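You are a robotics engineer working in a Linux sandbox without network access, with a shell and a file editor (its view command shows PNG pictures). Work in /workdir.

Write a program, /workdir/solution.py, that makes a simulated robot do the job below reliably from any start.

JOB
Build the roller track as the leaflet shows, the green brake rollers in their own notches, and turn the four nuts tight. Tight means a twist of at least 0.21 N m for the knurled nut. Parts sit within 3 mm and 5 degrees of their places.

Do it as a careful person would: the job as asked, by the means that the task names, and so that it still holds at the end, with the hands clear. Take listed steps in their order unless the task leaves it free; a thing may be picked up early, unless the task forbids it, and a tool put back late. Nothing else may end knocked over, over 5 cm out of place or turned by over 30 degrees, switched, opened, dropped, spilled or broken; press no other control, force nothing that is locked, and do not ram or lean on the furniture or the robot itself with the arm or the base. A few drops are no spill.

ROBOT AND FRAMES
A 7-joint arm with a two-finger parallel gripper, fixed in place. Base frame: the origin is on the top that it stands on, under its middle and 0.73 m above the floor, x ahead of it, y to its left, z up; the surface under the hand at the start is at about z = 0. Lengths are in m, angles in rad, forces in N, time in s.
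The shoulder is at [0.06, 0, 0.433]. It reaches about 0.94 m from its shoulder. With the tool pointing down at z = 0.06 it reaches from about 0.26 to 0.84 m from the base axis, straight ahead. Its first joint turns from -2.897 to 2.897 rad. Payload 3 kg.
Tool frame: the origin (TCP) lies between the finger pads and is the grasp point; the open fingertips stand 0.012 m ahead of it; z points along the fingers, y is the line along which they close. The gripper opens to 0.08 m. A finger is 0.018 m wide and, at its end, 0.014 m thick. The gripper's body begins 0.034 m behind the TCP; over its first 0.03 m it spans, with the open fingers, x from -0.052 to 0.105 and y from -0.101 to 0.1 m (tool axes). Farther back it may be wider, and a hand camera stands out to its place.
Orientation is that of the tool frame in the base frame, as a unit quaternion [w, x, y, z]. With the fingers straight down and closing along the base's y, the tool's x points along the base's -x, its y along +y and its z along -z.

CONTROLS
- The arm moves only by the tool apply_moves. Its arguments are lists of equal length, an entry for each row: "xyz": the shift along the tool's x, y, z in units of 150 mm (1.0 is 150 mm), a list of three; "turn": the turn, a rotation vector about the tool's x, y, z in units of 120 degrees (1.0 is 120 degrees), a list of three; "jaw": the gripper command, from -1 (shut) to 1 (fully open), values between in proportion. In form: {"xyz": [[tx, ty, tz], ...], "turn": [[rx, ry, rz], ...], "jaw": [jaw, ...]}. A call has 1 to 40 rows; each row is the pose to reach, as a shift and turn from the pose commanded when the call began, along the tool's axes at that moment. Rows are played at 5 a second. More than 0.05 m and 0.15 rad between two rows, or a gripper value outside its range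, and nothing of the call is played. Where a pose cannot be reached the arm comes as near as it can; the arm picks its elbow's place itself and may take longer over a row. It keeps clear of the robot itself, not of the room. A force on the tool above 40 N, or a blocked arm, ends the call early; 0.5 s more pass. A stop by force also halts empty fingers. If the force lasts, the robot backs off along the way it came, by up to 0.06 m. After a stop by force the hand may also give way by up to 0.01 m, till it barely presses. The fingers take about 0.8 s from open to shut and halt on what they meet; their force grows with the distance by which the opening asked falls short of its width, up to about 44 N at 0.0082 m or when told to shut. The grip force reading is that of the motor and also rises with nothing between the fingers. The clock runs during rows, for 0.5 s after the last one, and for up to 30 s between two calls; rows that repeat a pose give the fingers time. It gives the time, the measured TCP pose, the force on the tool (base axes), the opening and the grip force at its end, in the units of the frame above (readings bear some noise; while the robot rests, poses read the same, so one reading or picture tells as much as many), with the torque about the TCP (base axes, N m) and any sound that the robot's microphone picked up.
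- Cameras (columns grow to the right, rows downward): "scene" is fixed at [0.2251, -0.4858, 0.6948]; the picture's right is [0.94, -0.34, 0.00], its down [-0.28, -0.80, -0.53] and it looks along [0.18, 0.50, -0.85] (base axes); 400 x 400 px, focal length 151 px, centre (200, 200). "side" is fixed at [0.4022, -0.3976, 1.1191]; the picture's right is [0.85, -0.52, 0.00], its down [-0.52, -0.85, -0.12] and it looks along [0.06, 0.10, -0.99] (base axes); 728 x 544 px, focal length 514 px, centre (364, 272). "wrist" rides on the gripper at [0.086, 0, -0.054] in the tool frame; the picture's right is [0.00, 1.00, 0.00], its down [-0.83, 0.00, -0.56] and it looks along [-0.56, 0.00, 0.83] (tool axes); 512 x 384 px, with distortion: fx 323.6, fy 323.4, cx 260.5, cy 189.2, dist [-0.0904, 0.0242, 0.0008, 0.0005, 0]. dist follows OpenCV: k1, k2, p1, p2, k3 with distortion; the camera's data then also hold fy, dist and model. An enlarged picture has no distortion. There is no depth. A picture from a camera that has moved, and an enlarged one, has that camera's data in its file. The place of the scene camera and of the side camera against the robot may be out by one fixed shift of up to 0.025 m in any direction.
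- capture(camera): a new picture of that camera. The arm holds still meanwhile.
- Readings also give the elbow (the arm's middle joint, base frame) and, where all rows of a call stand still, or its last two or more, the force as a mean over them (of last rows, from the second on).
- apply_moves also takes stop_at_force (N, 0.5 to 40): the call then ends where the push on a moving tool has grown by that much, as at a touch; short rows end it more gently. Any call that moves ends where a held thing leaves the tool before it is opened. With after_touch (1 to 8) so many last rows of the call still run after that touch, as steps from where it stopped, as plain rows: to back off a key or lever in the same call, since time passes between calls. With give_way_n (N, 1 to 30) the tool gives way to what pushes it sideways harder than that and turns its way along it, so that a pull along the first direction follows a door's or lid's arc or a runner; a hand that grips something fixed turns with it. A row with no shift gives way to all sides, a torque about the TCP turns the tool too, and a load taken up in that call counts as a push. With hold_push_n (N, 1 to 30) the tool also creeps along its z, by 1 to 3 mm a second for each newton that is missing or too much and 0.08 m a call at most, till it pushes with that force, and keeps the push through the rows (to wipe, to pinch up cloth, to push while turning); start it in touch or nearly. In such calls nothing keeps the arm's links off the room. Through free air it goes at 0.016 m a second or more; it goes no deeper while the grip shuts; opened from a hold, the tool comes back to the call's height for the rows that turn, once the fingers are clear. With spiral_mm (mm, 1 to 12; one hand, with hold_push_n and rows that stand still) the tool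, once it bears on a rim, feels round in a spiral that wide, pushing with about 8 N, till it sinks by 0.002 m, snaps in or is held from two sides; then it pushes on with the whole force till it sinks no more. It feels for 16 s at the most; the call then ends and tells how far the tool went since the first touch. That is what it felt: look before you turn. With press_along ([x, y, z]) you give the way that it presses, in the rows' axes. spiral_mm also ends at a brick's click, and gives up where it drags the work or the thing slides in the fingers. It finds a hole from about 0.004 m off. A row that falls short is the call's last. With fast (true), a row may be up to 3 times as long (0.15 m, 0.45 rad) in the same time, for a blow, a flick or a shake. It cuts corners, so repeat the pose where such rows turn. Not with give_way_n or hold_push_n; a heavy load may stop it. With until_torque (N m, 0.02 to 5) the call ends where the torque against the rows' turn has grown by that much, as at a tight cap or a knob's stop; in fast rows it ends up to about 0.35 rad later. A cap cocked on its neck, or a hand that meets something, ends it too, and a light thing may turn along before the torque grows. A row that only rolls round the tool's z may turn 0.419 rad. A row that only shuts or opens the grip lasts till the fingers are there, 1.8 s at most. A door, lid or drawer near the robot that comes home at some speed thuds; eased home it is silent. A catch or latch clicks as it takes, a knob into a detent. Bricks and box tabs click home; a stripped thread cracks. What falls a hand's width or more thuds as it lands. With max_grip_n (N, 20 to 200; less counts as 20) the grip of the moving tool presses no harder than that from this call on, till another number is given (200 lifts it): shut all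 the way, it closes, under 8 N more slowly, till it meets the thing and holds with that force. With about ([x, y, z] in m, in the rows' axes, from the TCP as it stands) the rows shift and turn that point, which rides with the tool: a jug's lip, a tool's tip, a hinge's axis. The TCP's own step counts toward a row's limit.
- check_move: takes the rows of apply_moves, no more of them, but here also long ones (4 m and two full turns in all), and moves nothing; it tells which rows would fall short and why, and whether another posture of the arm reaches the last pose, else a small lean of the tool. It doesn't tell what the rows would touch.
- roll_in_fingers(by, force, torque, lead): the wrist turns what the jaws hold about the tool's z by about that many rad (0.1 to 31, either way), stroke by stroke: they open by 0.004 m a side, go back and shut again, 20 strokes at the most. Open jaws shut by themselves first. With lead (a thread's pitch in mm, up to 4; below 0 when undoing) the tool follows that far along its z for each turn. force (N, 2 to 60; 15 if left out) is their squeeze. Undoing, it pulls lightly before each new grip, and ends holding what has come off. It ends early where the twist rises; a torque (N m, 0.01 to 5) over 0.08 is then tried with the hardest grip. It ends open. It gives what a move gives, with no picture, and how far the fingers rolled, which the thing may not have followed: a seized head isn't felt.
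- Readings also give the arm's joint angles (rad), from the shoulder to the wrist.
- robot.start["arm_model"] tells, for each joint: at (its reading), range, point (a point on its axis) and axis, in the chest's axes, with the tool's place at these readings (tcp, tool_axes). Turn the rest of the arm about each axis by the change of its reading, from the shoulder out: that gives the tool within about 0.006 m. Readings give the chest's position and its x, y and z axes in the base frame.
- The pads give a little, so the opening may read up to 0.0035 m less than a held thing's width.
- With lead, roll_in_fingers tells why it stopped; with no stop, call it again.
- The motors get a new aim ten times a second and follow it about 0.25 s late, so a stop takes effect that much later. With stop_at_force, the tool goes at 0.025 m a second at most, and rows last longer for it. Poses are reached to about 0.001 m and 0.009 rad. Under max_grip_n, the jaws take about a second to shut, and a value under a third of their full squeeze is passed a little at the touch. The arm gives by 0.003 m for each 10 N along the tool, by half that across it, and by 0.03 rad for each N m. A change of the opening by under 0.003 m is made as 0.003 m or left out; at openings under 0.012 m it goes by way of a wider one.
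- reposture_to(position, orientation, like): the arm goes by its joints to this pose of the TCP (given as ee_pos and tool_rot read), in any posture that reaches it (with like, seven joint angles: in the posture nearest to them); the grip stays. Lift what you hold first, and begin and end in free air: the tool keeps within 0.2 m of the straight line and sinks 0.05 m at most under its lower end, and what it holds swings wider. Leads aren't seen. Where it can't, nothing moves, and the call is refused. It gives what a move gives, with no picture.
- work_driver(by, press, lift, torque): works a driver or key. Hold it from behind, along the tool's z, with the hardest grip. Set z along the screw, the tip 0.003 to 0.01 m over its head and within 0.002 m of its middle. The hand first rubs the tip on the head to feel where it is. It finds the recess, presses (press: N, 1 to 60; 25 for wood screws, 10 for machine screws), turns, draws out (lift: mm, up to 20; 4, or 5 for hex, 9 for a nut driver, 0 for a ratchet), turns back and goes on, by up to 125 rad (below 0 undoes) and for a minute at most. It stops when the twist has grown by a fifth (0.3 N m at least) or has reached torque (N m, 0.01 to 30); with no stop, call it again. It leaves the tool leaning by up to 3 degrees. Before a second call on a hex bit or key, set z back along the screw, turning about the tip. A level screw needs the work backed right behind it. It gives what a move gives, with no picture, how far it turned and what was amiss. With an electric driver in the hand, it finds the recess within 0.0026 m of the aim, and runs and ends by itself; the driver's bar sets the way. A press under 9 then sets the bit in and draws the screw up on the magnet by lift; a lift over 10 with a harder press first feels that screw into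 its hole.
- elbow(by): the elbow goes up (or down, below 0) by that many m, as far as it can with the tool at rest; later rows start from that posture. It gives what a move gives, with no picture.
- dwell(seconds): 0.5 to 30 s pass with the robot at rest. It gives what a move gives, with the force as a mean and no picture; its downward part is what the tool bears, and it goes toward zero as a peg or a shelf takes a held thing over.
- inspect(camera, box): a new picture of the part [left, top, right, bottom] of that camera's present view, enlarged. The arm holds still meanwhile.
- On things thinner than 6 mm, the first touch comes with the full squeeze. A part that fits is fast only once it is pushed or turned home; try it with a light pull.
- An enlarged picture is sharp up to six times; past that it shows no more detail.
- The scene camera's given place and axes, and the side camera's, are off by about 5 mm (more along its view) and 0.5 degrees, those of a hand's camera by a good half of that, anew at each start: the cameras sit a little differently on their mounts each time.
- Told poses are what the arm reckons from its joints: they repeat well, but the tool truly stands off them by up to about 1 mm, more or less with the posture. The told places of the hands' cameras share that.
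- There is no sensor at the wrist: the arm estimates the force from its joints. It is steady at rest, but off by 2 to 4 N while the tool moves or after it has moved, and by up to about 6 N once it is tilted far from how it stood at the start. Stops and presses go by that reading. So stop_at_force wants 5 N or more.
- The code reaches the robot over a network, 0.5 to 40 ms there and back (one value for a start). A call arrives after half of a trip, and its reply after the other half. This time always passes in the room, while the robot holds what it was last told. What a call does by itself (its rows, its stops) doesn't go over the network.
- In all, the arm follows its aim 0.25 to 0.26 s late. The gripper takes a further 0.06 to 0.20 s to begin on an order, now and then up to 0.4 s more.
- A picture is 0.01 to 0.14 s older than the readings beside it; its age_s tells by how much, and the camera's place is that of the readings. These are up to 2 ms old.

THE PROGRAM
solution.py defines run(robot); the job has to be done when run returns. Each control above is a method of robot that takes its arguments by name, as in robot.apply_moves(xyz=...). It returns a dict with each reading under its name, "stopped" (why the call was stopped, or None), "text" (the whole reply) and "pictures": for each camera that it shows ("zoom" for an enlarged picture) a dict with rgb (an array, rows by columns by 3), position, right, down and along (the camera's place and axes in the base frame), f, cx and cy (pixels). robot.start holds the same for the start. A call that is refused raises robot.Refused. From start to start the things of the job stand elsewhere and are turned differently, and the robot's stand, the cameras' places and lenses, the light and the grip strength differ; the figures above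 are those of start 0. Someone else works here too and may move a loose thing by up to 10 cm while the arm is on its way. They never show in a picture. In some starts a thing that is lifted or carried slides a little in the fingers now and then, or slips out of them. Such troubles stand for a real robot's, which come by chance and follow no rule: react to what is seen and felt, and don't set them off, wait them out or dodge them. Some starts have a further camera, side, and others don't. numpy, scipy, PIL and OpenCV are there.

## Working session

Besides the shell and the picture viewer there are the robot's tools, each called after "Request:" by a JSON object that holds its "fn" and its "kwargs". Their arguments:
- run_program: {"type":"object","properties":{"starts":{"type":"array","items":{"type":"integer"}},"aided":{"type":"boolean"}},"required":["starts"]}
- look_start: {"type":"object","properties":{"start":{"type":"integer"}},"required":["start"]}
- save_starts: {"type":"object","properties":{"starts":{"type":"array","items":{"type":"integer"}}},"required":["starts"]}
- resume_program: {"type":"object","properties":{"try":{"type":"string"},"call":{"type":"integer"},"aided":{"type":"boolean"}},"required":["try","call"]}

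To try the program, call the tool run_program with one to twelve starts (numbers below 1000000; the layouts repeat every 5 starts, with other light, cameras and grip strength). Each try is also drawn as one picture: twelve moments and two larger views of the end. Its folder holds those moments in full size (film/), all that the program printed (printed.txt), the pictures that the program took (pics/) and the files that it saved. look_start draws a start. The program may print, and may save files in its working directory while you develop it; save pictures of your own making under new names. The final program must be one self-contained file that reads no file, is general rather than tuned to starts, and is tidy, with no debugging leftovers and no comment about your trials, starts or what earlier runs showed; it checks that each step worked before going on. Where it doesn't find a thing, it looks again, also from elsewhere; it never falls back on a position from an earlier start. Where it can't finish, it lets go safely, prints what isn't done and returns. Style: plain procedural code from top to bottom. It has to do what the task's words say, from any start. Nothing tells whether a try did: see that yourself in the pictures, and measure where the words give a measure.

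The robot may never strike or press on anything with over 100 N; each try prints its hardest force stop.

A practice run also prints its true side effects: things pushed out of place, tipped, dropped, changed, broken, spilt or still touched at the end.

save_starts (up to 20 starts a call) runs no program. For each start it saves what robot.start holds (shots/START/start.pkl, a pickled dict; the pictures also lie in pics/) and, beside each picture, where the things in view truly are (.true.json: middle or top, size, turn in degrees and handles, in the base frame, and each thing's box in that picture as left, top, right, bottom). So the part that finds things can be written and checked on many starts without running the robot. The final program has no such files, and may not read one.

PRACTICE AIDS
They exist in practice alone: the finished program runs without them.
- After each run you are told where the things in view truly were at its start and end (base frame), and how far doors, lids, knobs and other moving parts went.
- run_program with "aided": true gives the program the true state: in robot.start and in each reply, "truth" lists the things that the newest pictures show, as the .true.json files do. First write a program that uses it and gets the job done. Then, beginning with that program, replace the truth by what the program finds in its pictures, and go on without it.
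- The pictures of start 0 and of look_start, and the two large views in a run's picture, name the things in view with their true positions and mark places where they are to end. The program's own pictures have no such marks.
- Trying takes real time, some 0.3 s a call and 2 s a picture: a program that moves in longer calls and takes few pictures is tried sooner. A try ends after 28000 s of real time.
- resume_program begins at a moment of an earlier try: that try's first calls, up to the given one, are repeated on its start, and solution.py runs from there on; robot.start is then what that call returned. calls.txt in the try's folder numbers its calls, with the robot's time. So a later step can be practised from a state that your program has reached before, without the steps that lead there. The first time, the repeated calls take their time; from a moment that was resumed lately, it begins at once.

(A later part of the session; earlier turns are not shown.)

Request:
{"fn": "run_program", "kwargs": {"starts": [96,97,98,99,100,101,102,103,104,106,107,108]}}

```text
start 96: the program ran to its end; ended at 1204 s after 803 calls; force stops 0; side effects: none; picture: runs/063_start96/film.png
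truly, at the start (base frame, m): steel roller middle [0.213, -0.208, 0.026], turned 0.0 degrees; steel roller middle [0.783, -0.208, 0.026], turned 0.0 degrees; steel roller middle [0.121, -0.208, 0.026], turned 0.0 degrees; green brake roller middle [0.829, -0.208, 0.026], turned 0.0 degrees; steel roller middle [0.737, -0.208, 0.026], turned 0.0 degrees; steel roller middle [0.075, -0.208, 0.026], turned 0.0 degrees; green brake roller middle [0.875, -0.208, 0.026], turned 0.0 degrees; steel roller middle [0.167, -0.208, 0.026], turned 0.0 degrees; end stop middle [-0.045, -0.25, 0.038], turned 0.0 degrees; guide rail middle [0.377, -0.415, 0.009], turned 1.0 degrees; guide rail middle [0.644, -0.357, 0.009], turned 5.0 degrees; knurled nut middle [0.155, -0.348, 0.009], turned -115.0 degrees; knurled nut middle [0.067, -0.37, 0.009], turned -63.0 degrees; knurled nut middle [0.021, -0.286, 0.009], turned -83.0 degrees; knurled nut middle [-0.002, -0.151, 0.009], turned -66.0 degrees; track leaflet middle [0.419, 0.027, 0.133], turned -5.0 degrees
truly, at the end (base frame, m): steel roller middle [0.483, -0.204, 0.036], turned 0.0 degrees; steel roller middle [0.525, -0.205, 0.036], turned 0.0 degrees; steel roller middle [0.357, -0.206, 0.037], turned 0.0 degrees; green brake roller middle [0.568, -0.204, 0.036], turned 0.0 degrees; steel roller middle [0.609, -0.205, 0.036], turned 0.0 degrees; steel roller middle [0.316, -0.204, 0.036], turned 0.0 degrees; green brake roller middle [0.441, -0.206, 0.037], turned 0.0 degrees; steel roller middle [0.399, -0.204, 0.037], turned 0.0 degrees; end stop middle [0.639, -0.205, 0.048], turned 0.0 degrees; guide rail middle [0.475, -0.286, 0.054], turned 0.0 degrees; guide rail middle [0.475, -0.124, 0.054], turned 0.0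 degrees; knurled nut middle [0.289, -0.286, 0.071], turned -125.0 degrees; knurled nut middle [0.289, -0.124, 0.071], turned -69.0 degrees; knurled nut middle [0.661, -0.286, 0.071], turned -74.0 degrees; knurled nut middle [0.661, -0.124, 0.071], turned -172.0 degrees; track leaflet middle [0.419, 0.028, 0.133], turned -5.0 degrees
306 feel_in rail, 0.06267) -> None
656 set_down  -> [381.7, -415.0, 8.4, 1.6, -0.0
664 search nut, [381.7, -415.0, 8.4, 1.6, -0.0, -0.1] -> ([384.0, -415.1, 8.7, 9.0, 0.7
The track is built and its nuts are tight.
clock 1204.0 calls 803 views 79 real 1674 j5 (1.162, 395)

start 97: the program ran to its end; ended at 1433 s after 977 calls; force stops 1, the hardest at 40 N; side effects: none; picture: runs/063_start97/film.png
truly, at the start (base frame, m): steel roller middle [0.213, -0.208, 0.026], turned 0.0 degrees; steel roller middle [0.783, -0.208, 0.026], turned 0.0 degrees; steel roller middle [0.121, -0.208, 0.026], turned 0.0 degrees; green brake roller middle [0.829, -0.208, 0.026], turned 0.0 degrees; steel roller middle [0.737, -0.208, 0.026], turned 0.0 degrees; steel roller middle [0.075, -0.208, 0.026], turned 0.0 degrees; green brake roller middle [0.875, -0.208, 0.026], turned 0.0 degrees; steel roller middle [0.167, -0.208, 0.026], turned 0.0 degrees; end stop middle [-0.045, -0.25, 0.038], turned 0.0 degrees; guide rail middle [0.256, -0.392, 0.009], turned 13.0 degrees; guide rail middle [0.726, -0.342, 0.009], turned -2.0 degrees; knurled nut middle [0.018, -0.32, 0.009], turned -85.0 degrees; knurled nut middle [0.015, -0.374, 0.009], turned -110.0 degrees; knurled nut middle [0.015, -0.255, 0.009], turned -73.0 degrees; knurled nut middle [0.011, -0.156, 0.009], turned -111.0 degrees
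truly, at the end (base frame, m): steel roller middle [0.483, -0.204, 0.037], turned 0.0 degrees; steel roller middle [0.525, -0.205, 0.036], turned 0.0 degrees; steel roller middle [0.358, -0.205, 0.036], turned 0.0 degrees; green brake roller middle [0.567, -0.205, 0.036], turned 0.0 degrees; steel roller middle [0.61, -0.204, 0.036], turned 0.0 degrees; steel roller middle [0.315, -0.204, 0.036], turned 0.0 degrees; green brake roller middle [0.441, -0.205, 0.037], turned 0.0 degrees; steel roller middle [0.399, -0.206, 0.036], turned 0.0 degrees; end stop middle [0.639, -0.206, 0.048], turned 0.0 degrees; guide rail middle [0.474, -0.286, 0.054], turned 0.0 degrees; guide rail middle [0.474, -0.124, 0.054], turned 0.0 degrees; knurled nut middle [0.289, -0.124, 0.071], turned -95.0 degrees; knurled nut middle [0.289, -0.286, 0.071], turned -114.0 degrees; knurled nut middle [0.661, -0.286, 0.071], turned -55.0 degrees; knurled nut middle [0.661, -0.124, 0.071], turned 171.0 degrees; track leaflet middle [0.572, 0.057, 0.133], turned -5.0 degrees
543 feel_in nut, 0.0855) -> None
732 pick nut, [11.8, -156.1, 8.7, 51.8, 0.0, 0.0],  -> False
742 search nut, [11.8, -156.1, 8.7, 51.8, 0.0, 0.0]) -> ([-3.0, -157.1, 9.0, 52.0, 0.6
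755 pick nut, [-3.0, -157.1, 9.0, 52.0, 0.6, 0.1],  -> False
764 search nut, [-3.0, -157.1, 9.0, 52.0, 0.6, 0.1]) -> ([-17.6, -158.5, 8.8, 84.3, -0
777 pick nut, [-17.6, -158.5, 8.8, 84.3, -0.7, 1.1] -> False
786 search nut, [-17.6, -158.5, 8.8, 84.3, -0.7, 1.1] -> ([-20.9, -157.9, 8.6, 75.0, 0.
805 set_down  -> [267.2, -388.2, 8.7, 13.1, 0.1
814 search nut, [267.2, -388.2, 8.7, 13.1, 0.1, -0.2] -> ([265.3, -387.4, 9.6, 132.9, -
830 feel_in nut, 0.08554) -> None
The track is built and its nuts are tight.
clock 1433.3 calls 977 views 94 real 1935 j5 (1.773, 234)

start 98: the program ran to its end; ended at 1279 s after 821 calls; force stops 0; side effects: none; picture: runs/063_start98/film.png
truly, at the start (base frame, m): steel roller middle [0.213, -0.208, 0.026], turned 0.0 degrees; steel roller middle [0.783, -0.208, 0.026], turned 0.0 degrees; steel roller middle [0.121, -0.208, 0.026], turned 0.0 degrees; green brake roller middle [0.829, -0.208, 0.026], turned 0.0 degrees; steel roller middle [0.737, -0.208, 0.026], turned 0.0 degrees; steel roller middle [0.075, -0.208, 0.026], turned 0.0 degrees; green brake roller middle [0.875, -0.208, 0.026], turned 0.0 degrees; steel roller middle [0.167, -0.208, 0.026], turned 0.0 degrees; end stop middle [-0.045, -0.25, 0.038], turned 0.0 degrees; guide rail middle [0.254, -0.381, 0.009], turned 9.0 degrees; guide rail middle [0.689, -0.389, 0.009], turned 13.0 degrees; knurled nut middle [0.02, -0.406, 0.009], turned -85.0 degrees; knurled nut middle [-0.005, -0.29, 0.009], turned -92.0 degrees; knurled nut middle [0.023, -0.207, 0.009], turned -111.0 degrees; knurled nut middle [0.009, -0.142, 0.009], turned -52.0 degrees; track leaflet middle [0.399, 0.074, 0.133], turned 8.0 degrees
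truly, at the end (base frame, m): steel roller middle [0.483, -0.205, 0.037], turned 0.0 degrees; steel roller middle [0.525, -0.206, 0.036], turned 0.0 degrees; steel roller middle [0.357, -0.207, 0.037], turned 0.0 degrees; green brake roller middle [0.568, -0.204, 0.036], turned 0.0 degrees; steel roller middle [0.609, -0.206, 0.036], turned 0.0 degrees; steel roller middle [0.316, -0.205, 0.036], turned 0.0 degrees; green brake roller middle [0.441, -0.205, 0.036], turned 0.0 degrees; steel roller middle [0.399, -0.206, 0.036], turned 0.0 degrees; end stop middle [0.639, -0.205, 0.048], turned 0.0 degrees; guide rail middle [0.475, -0.286, 0.054], turned 0.0 degrees; guide rail middle [0.476, -0.123, 0.054], turned 0.0 degrees; knurled nut middle [0.289, -0.286, 0.071], turned -105.0 degrees; knurled nut middle [0.289, -0.124, 0.071], turned -61.0 degrees; knurled nut middle [0.661, -0.286, 0.071], turned -149.0 degrees; knurled nut middle [0.661, -0.124, 0.071], turned 31.0 degrees; track leaflet middle [0.399, 0.074, 0.133], turned 8.0 degrees
297 DROP rail [0.7231, -0.3823, 0.0492]
299 pick rail, [688.1, -390.1, 8.9, 12.8, 0.0, -0.0 -> False
308 search rail, [688.1, -390.1, 8.9, 12.8, 0.0, -0.0 -> ([688.4, -389.7, 8.9, 12.9, 0.
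539 feel_in nut, 0.0859) -> None
680 set_down  -> [568.3, -417.6, 8.8, 12.9, 0.0
688 search nut, [568.3, -417.6, 8.8, 12.9, 0.0, 0.1]) -> ([566.5, -417.6, 9.0, 173.1, 0
The track is built and its nuts are tight.
clock 1278.7 calls 821 views 84 real 1821 j5 (1.765, 232)

start 99: the program ran to its end; ended at 1193 s after 780 calls; force stops 0; side effects: none; picture: runs/063_start99/film.png
truly, at the start (base frame, m): steel roller middle [0.213, -0.208, 0.026], turned 0.0 degrees; steel roller middle [0.783, -0.208, 0.026], turned 0.0 degrees; steel roller middle [0.121, -0.208, 0.026], turned 0.0 degrees; green brake roller middle [0.829, -0.208, 0.026], turned 0.0 degrees; steel roller middle [0.737, -0.208, 0.026], turned 0.0 degrees; steel roller middle [0.075, -0.208, 0.026], turned 0.0 degrees; green brake roller middle [0.875, -0.208, 0.026], turned 0.0 degrees; steel roller middle [0.167, -0.208, 0.026], turned 0.0 degrees; end stop middle [-0.045, -0.25, 0.038], turned 0.0 degrees; guide rail middle [0.321, -0.403, 0.009], turned 2.0 degrees; guide rail middle [0.726, -0.335, 0.009], turned 4.0 degrees; knurled nut middle [0.011, -0.324, 0.009], turned -121.0 degrees; knurled nut middle [0.101, -0.341, 0.009], turned -99.0 degrees; knurled nut middle [0.024, -0.266, 0.009], turned -79.0 degrees; knurled nut middle [0.008, -0.17, 0.009], turned -89.0 degrees; track leaflet middle [0.53, 0.041, 0.133], turned -9.0 degrees
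truly, at the end (base frame, m): steel roller middle [0.484, -0.204, 0.036], turned 0.0 degrees; steel roller middle [0.526, -0.205, 0.036], turned 0.0 degrees; steel roller middle [0.357, -0.205, 0.037], turned 0.0 degrees; green brake roller middle [0.568, -0.206, 0.036], turned 0.0 degrees; steel roller middle [0.609, -0.204, 0.036], turned 0.0 degrees; steel roller middle [0.315, -0.205, 0.036], turned 0.0 degrees; green brake roller middle [0.442, -0.206, 0.036], turned 0.0 degrees; steel roller middle [0.399, -0.205, 0.036], turned 0.0 degrees; end stop middle [0.639, -0.206, 0.048], turned 0.0 degrees; guide rail middle [0.474, -0.286, 0.054], turned 0.0 degrees; guide rail middle [0.475, -0.124, 0.054], turned 0.0 degrees; knurled nut middle [0.289, -0.124, 0.071], turned -135.0 degrees; knurled nut middle [0.289, -0.286, 0.071], turned -113.0 degrees; knurled nut middle [0.661, -0.286, 0.071], turned -49.0 degrees; knurled nut middle [0.661, -0.124, 0.071], turned -180.0 degrees; track leaflet middle [0.53, 0.041, 0.133], turned -9.0 degrees
636 set_down  -> [385.0, -399.4, 8.6, 2.2, 0.1,
644 search nut, [385.0, -399.4, 8.6, 2.2, 0.1, 0.1]) -> ([385.2, -399.0, 8.8, 5.7, 0.1
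The track is built and its nuts are tight.
clock 1193.1 calls 780 views 79 real 1642 j5 (1.801, 214)

start 100: the program ran to its end; ended at 1157 s after 783 calls; force stops 0; side effects: none; picture: runs/063_start100/film.png
truly, at the start (base frame, m): steel roller middle [0.213, -0.208, 0.026], turned 0.0 degrees; steel roller middle [0.783, -0.208, 0.026], turned 0.0 degrees; steel roller middle [0.121, -0.208, 0.026], turned 0.0 degrees; green brake roller middle [0.829, -0.208, 0.026], turned 0.0 degrees; steel roller middle [0.737, -0.208, 0.026], turned 0.0 degrees; steel roller middle [0.075, -0.208, 0.026], turned 0.0 degrees; green brake roller middle [0.875, -0.208, 0.026], turned 0.0 degrees; steel roller middle [0.167, -0.208, 0.026], turned 0.0 degrees; end stop middle [-0.045, -0.25, 0.038], turned 0.0 degrees; guide rail middle [0.331, -0.405, 0.009], turned 6.0 degrees; guide rail middle [0.637, -0.343, 0.009], turned -1.0 degrees; knurled nut middle [-0.02, -0.379, 0.009], turned -91.0 degrees; knurled nut middle [0.08, -0.354, 0.009], turned -57.0 degrees; knurled nut middle [0.024, -0.289, 0.009], turned -117.0 degrees; knurled nut middle [0.006, -0.226, 0.009], turned -89.0 degrees
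truly, at the end (base frame, m): steel roller middle [0.483, -0.204, 0.037], turned 0.0 degrees; steel roller middle [0.525, -0.203, 0.037], turned 0.0 degrees; steel roller middle [0.358, -0.206, 0.036], turned 0.0 degrees; green brake roller middle [0.567, -0.205, 0.036], turned 0.0 degrees; steel roller middle [0.609, -0.205, 0.037], turned 0.0 degrees; steel roller middle [0.316, -0.205, 0.036], turned 0.0 degrees; green brake roller middle [0.442, -0.205, 0.036], turned 0.0 degrees; steel roller middle [0.399, -0.205, 0.036], turned 0.0 degrees; end stop middle [0.639, -0.205, 0.048], turned 0.0 degrees; guide rail middle [0.474, -0.286, 0.054], turned 0.0 degrees; guide rail middle [0.475, -0.124, 0.054], turned 0.0 degrees; knurled nut middle [0.661, -0.286, 0.071], turned -103.0 degrees; knurled nut middle [0.289, -0.286, 0.071], turned -73.0 degrees; knurled nut middle [0.289, -0.124, 0.071], turned -102.0 degrees; knurled nut middle [0.661, -0.124, 0.071], turned -68.0 degrees; track leaflet middle [0.439, 0.022, 0.133], turned -1.0 degrees
432 feel_in nut, 0.0848) -> None
The track is built and its nuts are tight.
clock 1157.1 calls 783 views 75 real 1615 j5 (1.784, 234)

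start 101: the program ran to its end; ended at 1204 s after 809 calls; force stops 1, the hardest at 40 N; side effects: none; picture: runs/063_start101/film.png
truly, at the start (base frame, m): steel roller middle [0.213, -0.208, 0.026], turned 0.0 degrees; steel roller middle [0.783, -0.208, 0.026], turned 0.0 degrees; steel roller middle [0.121, -0.208, 0.026], turned 0.0 degrees; green brake roller middle [0.829, -0.208, 0.026], turned 0.0 degrees; steel roller middle [0.737, -0.208, 0.026], turned 0.0 degrees; steel roller middle [0.075, -0.208, 0.026], turned 0.0 degrees; green brake roller middle [0.875, -0.208, 0.026], turned 0.0 degrees; steel roller middle [0.167, -0.208, 0.026], turned 0.0 degrees; end stop middle [-0.045, -0.25, 0.038], turned 0.0 degrees; guide rail middle [0.377, -0.415, 0.009], turned 1.0 degrees; guide rail middle [0.644, -0.357, 0.009], turned 5.0 degrees; knurled nut middle [0.155, -0.348, 0.009], turned -115.0 degrees; knurled nut middle [0.067, -0.37, 0.009], turned -63.0 degrees; knurled nut middle [0.021, -0.286, 0.009], turned -83.0 degrees; knurled nut middle [-0.002, -0.151, 0.009], turned -66.0 degrees
truly, at the end (base frame, m): steel roller middle [0.483, -0.204, 0.036], turned 0.0 degrees; steel roller middle [0.525, -0.205, 0.037], turned 0.0 degrees; steel roller middle [0.357, -0.205, 0.036], turned 0.0 degrees; green brake roller middle [0.568, -0.205, 0.036], turned 0.0 degrees; steel roller middle [0.609, -0.205, 0.036], turned 0.0 degrees; steel roller middle [0.315, -0.205, 0.036], turned 0.0 degrees; green brake roller middle [0.441, -0.205, 0.036], turned 0.0 degrees; steel roller middle [0.4, -0.205, 0.036], turned 0.0 degrees; end stop middle [0.639, -0.205, 0.048], turned 0.0 degrees; guide rail middle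 [0.474, -0.286, 0.054], turned 0.0 degrees; guide rail middle [0.474, -0.124, 0.054], turned 0.0 degrees; knurled nut middle [0.289, -0.286, 0.071], turned -132.0 degrees; knurled nut middle [0.289, -0.124, 0.071], turned -76.0 degrees; knurled nut middle [0.661, -0.286, 0.071], turned -80.0 degrees; knurled nut middle [0.661, -0.124, 0.071], turned -172.0 degrees; track leaflet middle [0.419, 0.028, 0.133], turned -5.0 degrees
308 feel_in rail, 0.06243) -> None
329 feel_in rail, 0.0627) -> None
666 set_down  -> [381.7, -412.5, 8.2, 1.5, 0.4,
674 search nut, [381.7, -412.5, 8.2, 1.5, 0.4, -0.1]) -> ([381.9, -412.5, 8.8, 128.9, -
The track is built and its nuts are tight.
clock 1204.4 calls 809 views 78 real 1738 j5 (1.766, 236)

start 102: the program ran to its end; ended at 1243 s after 825 calls; force stops 2, the hardest at 40 N; side effects: none; picture: runs/063_start102/film.png
truly, at the start (base frame, m): steel roller middle [0.213, -0.208, 0.026], turned 0.0 degrees; steel roller middle [0.783, -0.208, 0.026], turned 0.0 degrees; steel roller middle [0.121, -0.208, 0.026], turned 0.0 degrees; green brake roller middle [0.829, -0.208, 0.026], turned 0.0 degrees; steel roller middle [0.737, -0.208, 0.026], turned 0.0 degrees; steel roller middle [0.075, -0.208, 0.026], turned 0.0 degrees; green brake roller middle [0.875, -0.208, 0.026], turned 0.0 degrees; steel roller middle [0.167, -0.208, 0.026], turned 0.0 degrees; end stop middle [-0.045, -0.25, 0.038], turned 0.0 degrees; guide rail middle [0.256, -0.392, 0.009], turned 13.0 degrees; guide rail middle [0.726, -0.342, 0.009], turned -2.0 degrees; knurled nut middle [0.018, -0.32, 0.009], turned -85.0 degrees; knurled nut middle [0.015, -0.374, 0.009], turned -110.0 degrees; knurled nut middle [0.015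, -0.255, 0.009], turned -73.0 degrees; knurled nut middle [0.011, -0.156, 0.009], turned -111.0 degrees
truly, at the end (base frame, m): steel roller middle [0.484, -0.205, 0.036], turned 0.0 degrees; steel roller middle [0.525, -0.205, 0.036], turned 0.0 degrees; steel roller middle [0.358, -0.205, 0.036], turned 0.0 degrees; green brake roller middle [0.567, -0.205, 0.037], turned 0.0 degrees; steel roller middle [0.61, -0.204, 0.036], turned 0.0 degrees; steel roller middle [0.315, -0.204, 0.036], turned 0.0 degrees; green brake roller middle [0.442, -0.205, 0.036], turned 0.0 degrees; steel roller middle [0.4, -0.205, 0.036], turned 0.0 degrees; end stop middle [0.639, -0.206, 0.048], turned 0.0 degrees; guide rail middle [0.474, -0.286, 0.054], turned 0.0 degrees; guide rail middle [0.474, -0.124, 0.054], turned 0.0 degrees; knurled nut middle [0.289, -0.124, 0.071], turned -94.0 degrees; knurled nut middle [0.289, -0.286, 0.071], turned -121.0 degrees; knurled nut middle [0.661, -0.286, 0.071], turned -102.0 degrees; knurled nut middle [0.661, -0.124, 0.071], turned -180.0 degrees; track leaflet middle [0.572, 0.057, 0.133], turned -5.0 degrees
659 pick nut, [12.0, -155.2, 8.7, 52.4, 0.0, 0.0],  -> False
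669 search nut, [12.0, -155.2, 8.7, 52.4, 0.0, 0.0]) -> ([-2.9, -157.7, 9.0, 0.0, 0.3,
681 DROP nut [0.2345, -0.3726, 0.1047]
684 set_down  -> [238.8, -371.0, 95.8, 19.5, 0.
692 search nut, [238.8, -371.0, 95.8, 19.5, 0.2, 0.6] -> ([191.1, -328.8, 8.4, 90.1, -0
The track is built and its nuts are tight.
clock 1242.9 calls 825 views 84 real 1843 j5 (1.3, 652)

start 103: the program ran to its end; ended at 1215 s after 790 calls; force stops 3, the hardest at 40 N; side effects: none; picture: runs/063_start103/film.png
truly, at the start (base frame, m): steel roller middle [0.213, -0.208, 0.026], turned 0.0 degrees; steel roller middle [0.783, -0.208, 0.026], turned 0.0 degrees; steel roller middle [0.121, -0.208, 0.026], turned 0.0 degrees; green brake roller middle [0.829, -0.208, 0.026], turned 0.0 degrees; steel roller middle [0.737, -0.208, 0.026], turned 0.0 degrees; steel roller middle [0.075, -0.208, 0.026], turned 0.0 degrees; green brake roller middle [0.875, -0.208, 0.026], turned 0.0 degrees; steel roller middle [0.167, -0.208, 0.026], turned 0.0 degrees; end stop middle [-0.045, -0.25, 0.038], turned 0.0 degrees; guide rail middle [0.254, -0.381, 0.009], turned 9.0 degrees; guide rail middle [0.689, -0.389, 0.009], turned 13.0 degrees; knurled nut middle [0.02, -0.406, 0.009], turned -85.0 degrees; knurled nut middle [-0.005, -0.29, 0.009], turned -92.0 degrees; knurled nut middle [0.023, -0.207, 0.009], turned -111.0 degrees; knurled nut middle [0.009, -0.142, 0.009], turned -52.0 degrees
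truly, at the end (base frame, m): steel roller middle [0.483, -0.205, 0.036], turned 0.0 degrees; steel roller middle [0.525, -0.205, 0.037], turned 0.0 degrees; steel roller middle [0.357, -0.207, 0.037], turned 0.0 degrees; green brake roller middle [0.567, -0.207, 0.036], turned 0.0 degrees; steel roller middle [0.61, -0.207, 0.036], turned 0.0 degrees; steel roller middle [0.315, -0.205, 0.036], turned 0.0 degrees; green brake roller middle [0.441, -0.206, 0.036], turned 0.0 degrees; steel roller middle [0.399, -0.204, 0.037], turned 0.0 degrees; end stop middle [0.639, -0.205, 0.048], turned 0.0 degrees; guide rail middle [0.475, -0.286, 0.054], turned 0.0 degrees; guide rail middle [0.475, -0.124, 0.054], turned 0.0 degrees; knurled nut middle [0.289, -0.286, 0.071], turned -107.0 degrees; knurled nut middle [0.289, -0.124, 0.071], turned -61.0 degrees; knurled nut middle [0.661, -0.286, 0.071], turned -153.0 degrees; knurled nut middle [0.661, -0.124, 0.071], turned 28.0 degrees; track leaflet middle [0.399, 0.074, 0.133], turned 8.0 degrees
645 set_down  -> [568.4, -417.1, 9.0, 13.0, -0.
653 search nut, [568.4, -417.1, 9.0, 13.0, -0.0, 0.2] -> ([567.5, -417.5, 9.0, 170.2, -
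667 feel_in nut, 0.0844) -> None
The track is built and its nuts are tight.
clock 1215.1 calls 790 views 80 real 1749 j5 (1.763, 222)

start 104: the program ran to its end; ended at 1208 s after 812 calls; force stops 2, the hardest at 40 N; side effects: none; picture: runs/063_start104/film.png
truly, at the start (base frame, m): steel roller middle [0.213, -0.208, 0.026], turned 0.0 degrees; steel roller middle [0.783, -0.208, 0.026], turned 0.0 degrees; steel roller middle [0.121, -0.208, 0.026], turned 0.0 degrees; green brake roller middle [0.829, -0.208, 0.026], turned 0.0 degrees; steel roller middle [0.737, -0.208, 0.026], turned 0.0 degrees; steel roller middle [0.075, -0.208, 0.026], turned 0.0 degrees; green brake roller middle [0.875, -0.208, 0.026], turned 0.0 degrees; steel roller middle [0.167, -0.208, 0.026], turned 0.0 degrees; end stop middle [-0.045, -0.25, 0.038], turned 0.0 degrees; guide rail middle [0.321, -0.403, 0.009], turned 2.0 degrees; guide rail middle [0.726, -0.335, 0.009], turned 4.0 degrees; knurled nut middle [0.011, -0.324, 0.009], turned -121.0 degrees; knurled nut middle [0.101, -0.341, 0.009], turned -99.0 degrees; knurled nut middle [0.024, -0.266, 0.009], turned -79.0 degrees; knurled nut middle [0.008, -0.17, 0.009], turned -89.0 degrees
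truly, at the end (base frame, m): steel roller middle [0.483, -0.204, 0.037], turned 0.0 degrees; steel roller middle [0.525, -0.204, 0.036], turned 0.0 degrees; steel roller middle [0.357, -0.207, 0.036], turned 0.0 degrees; green brake roller middle [0.568, -0.205, 0.036], turned 0.0 degrees; steel roller middle [0.609, -0.206, 0.036], turned 0.0 degrees; steel roller middle [0.315, -0.204, 0.036], turned 0.0 degrees; green brake roller middle [0.442, -0.204, 0.036], turned 0.0 degrees; steel roller middle [0.4, -0.206, 0.036], turned 0.0 degrees; end stop middle [0.639, -0.206, 0.048], turned 0.0 degrees; guide rail middle [0.475, -0.287, 0.054], turned 0.0 degrees; guide rail middle [0.475, -0.124, 0.054], turned 0.0 degrees; knurled nut middle [0.289, -0.124, 0.071], turned -136.0 degrees; knurled nut middle [0.289, -0.286, 0.071], turned -114.0 degrees; knurled nut middle [0.661, -0.286, 0.071], turned -56.0 degrees; knurled nut middle [0.661, -0.124, 0.071], turned -173.0 degrees; track leaflet middle [0.53, 0.041, 0.133], turned -9.0 degrees
205 feel_in green roller, 0.04023) -> None
526 feel_in nut, 0.0854) -> None
666 set_down  -> [264.2, -404.4, 8.9, 2.6, 0.1,
675 search nut, [264.2, -404.4, 8.9, 2.6, 0.1, -0.2]) -> ([265.6, -403.9, 8.6, 99.2, -4
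690 feel_in nut, 0.08498) -> None
The track is built and its nuts are tight.
clock 1208.0 calls 812 views 79 real 1720 j5 (1.765, 237)

start 106: the program ran to its end; ended at 1408 s after 977 calls; force stops 1, the hardest at 40 N; side effects: none; picture: runs/063_start106/film.png
truly, at the start (base frame, m): steel roller middle [0.213, -0.208, 0.026], turned 0.0 degrees; steel roller middle [0.783, -0.208, 0.026], turned 0.0 degrees; steel roller middle [0.121, -0.208, 0.026], turned 0.0 degrees; green brake roller middle [0.829, -0.208, 0.026], turned 0.0 degrees; steel roller middle [0.737, -0.208, 0.026], turned 0.0 degrees; steel roller middle [0.075, -0.208, 0.026], turned 0.0 degrees; green brake roller middle [0.875, -0.208, 0.026], turned 0.0 degrees; steel roller middle [0.167, -0.208, 0.026], turned 0.0 degrees; end stop middle [-0.045, -0.25, 0.038], turned 0.0 degrees; guide rail middle [0.377, -0.415, 0.009], turned 1.0 degrees; guide rail middle [0.644, -0.357, 0.009], turned 5.0 degrees; knurled nut middle [0.155, -0.348, 0.009], turned -115.0 degrees; knurled nut middle [0.067, -0.37, 0.009], turned -63.0 degrees; knurled nut middle [0.021, -0.286, 0.009], turned -83.0 degrees; knurled nut middle [-0.002, -0.151, 0.009], turned -66.0 degrees; track leaflet middle [0.419, 0.028, 0.133], turned -5.0 degrees
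truly, at the end (base frame, m): steel roller middle [0.483, -0.204, 0.036], turned 0.0 degrees; steel roller middle [0.526, -0.205, 0.036], turned 0.0 degrees; steel roller middle [0.358, -0.204, 0.036], turned 0.0 degrees; green brake roller middle [0.567, -0.204, 0.036], turned 0.0 degrees; steel roller middle [0.61, -0.205, 0.036], turned 0.0 degrees; steel roller middle [0.314, -0.205, 0.036], turned 0.0 degrees; green brake roller middle [0.442, -0.205, 0.036], turned 0.0 degrees; steel roller middle [0.399, -0.204, 0.036], turned 0.0 degrees; end stop middle [0.639, -0.205, 0.048], turned 0.0 degrees; guide rail middle [0.474, -0.286, 0.054], turned 0.0 degrees; guide rail middle [0.474, -0.124, 0.054], turned 0.0 degrees; knurled nut middle [0.289, -0.286, 0.071], turned -124.0 degrees; knurled nut middle [0.289, -0.124, 0.071], turned -76.0 degrees; knurled nut middle [0.661, -0.286, 0.071], turned -72.0 degrees; knurled nut middle [0.661, -0.124, 0.071], turned -167.0 degrees; track leaflet middle [0.419, 0.028, 0.133], turned -5.0 degrees
433 feel_in nut, 0.0853) -> None
753 set_down  -> [381.3, -414.2, 8.2, 1.1, 0.1,
761 search nut, [381.3, -414.2, 8.2, 1.1, 0.1, -0.3]) -> ([380.3, -413.3, 8.3, 130.2, -
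The track is built and its nuts are tight.
clock 1407.6 calls 977 views 79 real 1932 j5 (1.768, 234)

start 107: the program ran to its end; ended at 1403 s after 943 calls; force stops 1, the hardest at 40 N; side effects: none; picture: runs/063_start107/film.png
truly, at the start (base frame, m): steel roller middle [0.213, -0.208, 0.026], turned 0.0 degrees; steel roller middle [0.783, -0.208, 0.026], turned 0.0 degrees; steel roller middle [0.121, -0.208, 0.026], turned 0.0 degrees; green brake roller middle [0.829, -0.208, 0.026], turned 0.0 degrees; steel roller middle [0.737, -0.208, 0.026], turned 0.0 degrees; steel roller middle [0.075, -0.208, 0.026], turned 0.0 degrees; green brake roller middle [0.875, -0.208, 0.026], turned 0.0 degrees; steel roller middle [0.167, -0.208, 0.026], turned 0.0 degrees; end stop middle [-0.045, -0.25, 0.038], turned 0.0 degrees; guide rail middle [0.256, -0.392, 0.009], turned 13.0 degrees; guide rail middle [0.726, -0.342, 0.009], turned -2.0 degrees; knurled nut middle [0.018, -0.32, 0.009], turned -85.0 degrees; knurled nut middle [0.015, -0.374, 0.009], turned -110.0 degrees; knurled nut middle [0.015, -0.255, 0.009], turned -73.0 degrees; knurled nut middle [0.011, -0.156, 0.009], turned -111.0 degrees; track leaflet middle [0.572, 0.057, 0.133], turned -5.0 degrees
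truly, at the end (base frame, m): steel roller middle [0.483, -0.204, 0.036], turned 0.0 degrees; steel roller middle [0.526, -0.206, 0.036], turned 0.0 degrees; steel roller middle [0.357, -0.207, 0.036], turned 0.0 degrees; green brake roller middle [0.567, -0.205, 0.037], turned 0.0 degrees; steel roller middle [0.609, -0.207, 0.037], turned 0.0 degrees; steel roller middle [0.316, -0.205, 0.036], turned 0.0 degrees; green brake roller middle [0.442, -0.206, 0.036], turned 180.0 degrees; steel roller middle [0.4, -0.205, 0.036], turned 0.0 degrees; end stop middle [0.639, -0.205, 0.048], turned 0.0 degrees; guide rail middle [0.476, -0.286, 0.054], turned 0.0 degrees; guide rail middle [0.474, -0.125, 0.054], turned 0.0 degrees; knurled nut middle [0.289, -0.124, 0.071], turned -97.0 degrees; knurled nut middle [0.289, -0.286, 0.071], turned 23.0 degrees; knurled nut middle [0.661, -0.286, 0.071], turned -77.0 degrees; knurled nut middle [0.661, -0.124, 0.071], turned 164.0 degrees; track leaflet middle [0.572, 0.057, 0.133], turned -5.0 degrees
175 DROP green roller [0.8034, -0.2074, 0.1125]
175 insert [-33.8, 0.0, 36.0, 90.0, 0.0, 0.0]) -> False
184 search green roller, [805.4, -207.1, 107.9, 89.8, -> ([876.0, -206.3, 26.0, 90.0, -
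268 DROP steel roller [0.3995, -0.2057, 0.1123]
268 insert [-75.6, 0.0, 36.0, 90.0, 0.0, 0.0]) -> False
278 search steel roller, [399.5, -205.6, 107.9, 89.8, -> ([352.7, -206.0, 42.8, 94.0, -
409 DROP nut [0.0152, -0.3746, 0.055]
409 insert [-186.0, -81.0, 78.0, 0.0, 0.0, 0.0]) -> False
419 search nut, [15.3, -374.5, 48.1, 65.2, 0.2, -0.2] -> ([80.3, -381.9, 8.5, -103.0, -
438 set_down  -> [262.4, -453.1, 12.2, -168.2, 
446 search nut, [262.4, -453.1, 12.2, -168.2, -81.8,  -> ([264.4, -453.8, 13.5, -165.3,
461 set_down  -> [262.4, -453.1, 9.3, 13.4, -14
469 search nut, [262.4, -453.1, 9.3, 13.4, -14.6, 0.1 -> ([265.8, -452.8, 8.6, 110.7, -
797 set_down  -> [261.0, -391.4, 9.2, 13.4, -0.
806 search nut, [261.0, -391.4, 9.2, 13.4, -0.0, 0.0] -> ([261.9, -390.1, 8.5, 98.1, -3
The track is built and its nuts are tight.
clock 1403.1 calls 943 views 103 real 2094 j5 (1.772, 306)

start 108: the program ran to its end; ended at 1236 s after 823 calls; force stops 0; side effects: none; picture: runs/063_start108/film.png
truly, at the start (base frame, m): steel roller middle [0.213, -0.208, 0.026], turned 0.0 degrees; steel roller middle [0.783, -0.208, 0.026], turned 0.0 degrees; steel roller middle [0.121, -0.208, 0.026], turned 0.0 degrees; green brake roller middle [0.829, -0.208, 0.026], turned 0.0 degrees; steel roller middle [0.737, -0.208, 0.026], turned 0.0 degrees; steel roller middle [0.075, -0.208, 0.026], turned 0.0 degrees; green brake roller middle [0.875, -0.208, 0.026], turned 0.0 degrees; steel roller middle [0.167, -0.208, 0.026], turned 0.0 degrees; end stop middle [-0.045, -0.25, 0.038], turned 0.0 degrees; guide rail middle [0.254, -0.381, 0.009], turned 9.0 degrees; guide rail middle [0.689, -0.389, 0.009], turned 13.0 degrees; knurled nut middle [0.02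, -0.406, 0.009], turned -85.0 degrees; knurled nut middle [-0.005, -0.29, 0.009], turned -92.0 degrees; knurled nut middle [0.023, -0.207, 0.009], turned -111.0 degrees; knurled nut middle [0.009, -0.142, 0.009], turned -52.0 degrees; track leaflet middle [0.399, 0.074, 0.133], turned 8.0 degrees
truly, at the end (base frame, m): steel roller middle [0.483, -0.205, 0.037], turned 0.0 degrees; steel roller middle [0.525, -0.205, 0.036], turned 0.0 degrees; steel roller middle [0.357, -0.205, 0.036], turned 0.0 degrees; green brake roller middle [0.567, -0.205, 0.036], turned 0.0 degrees; steel roller middle [0.61, -0.204, 0.036], turned 0.0 degrees; steel roller middle [0.315, -0.204, 0.036], turned 0.0 degrees; green brake roller middle [0.441, -0.205, 0.036], turned 0.0 degrees; steel roller middle [0.399, -0.205, 0.036], turned 0.0 degrees; end stop middle [0.639, -0.205, 0.048], turned 0.0 degrees; guide rail middle [0.475, -0.286, 0.054], turned 0.0 degrees; guide rail middle [0.475, -0.124, 0.054], turned 0.0 degrees; knurled nut middle [0.289, -0.286, 0.071], turned -106.0 degrees; knurled nut middle [0.289, -0.124, 0.071], turned -107.0 degrees; knurled nut middle [0.661, -0.286, 0.071], turned -152.0 degrees; knurled nut middle [0.661, -0.124, 0.071], turned 16.0 degrees; track leaflet middle [0.399, 0.074, 0.133], turned 8.0 degrees
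428 pick nut, [-4.1, -290.8, 8.7, 12.4, 0.0, 0.0],  -> False
437 search nut, [-4.1, -290.8, 8.7, 12.4, 0.0, 0.0]) -> ([42.6, -347.4, 8.4, 0.0, 0.4,
680 set_down  -> [191.1, -391.8, 8.9, 9.3, 0.2,
688 search nut, [191.1, -391.8, 8.9, 9.3, 0.2, 0.1]) -> ([190.7, -391.7, 8.3, 100.9, -
The track is built and its nuts are tight.
clock 1236.2 calls 823 views 85 real 1818 j5 (1.752, 236)
```

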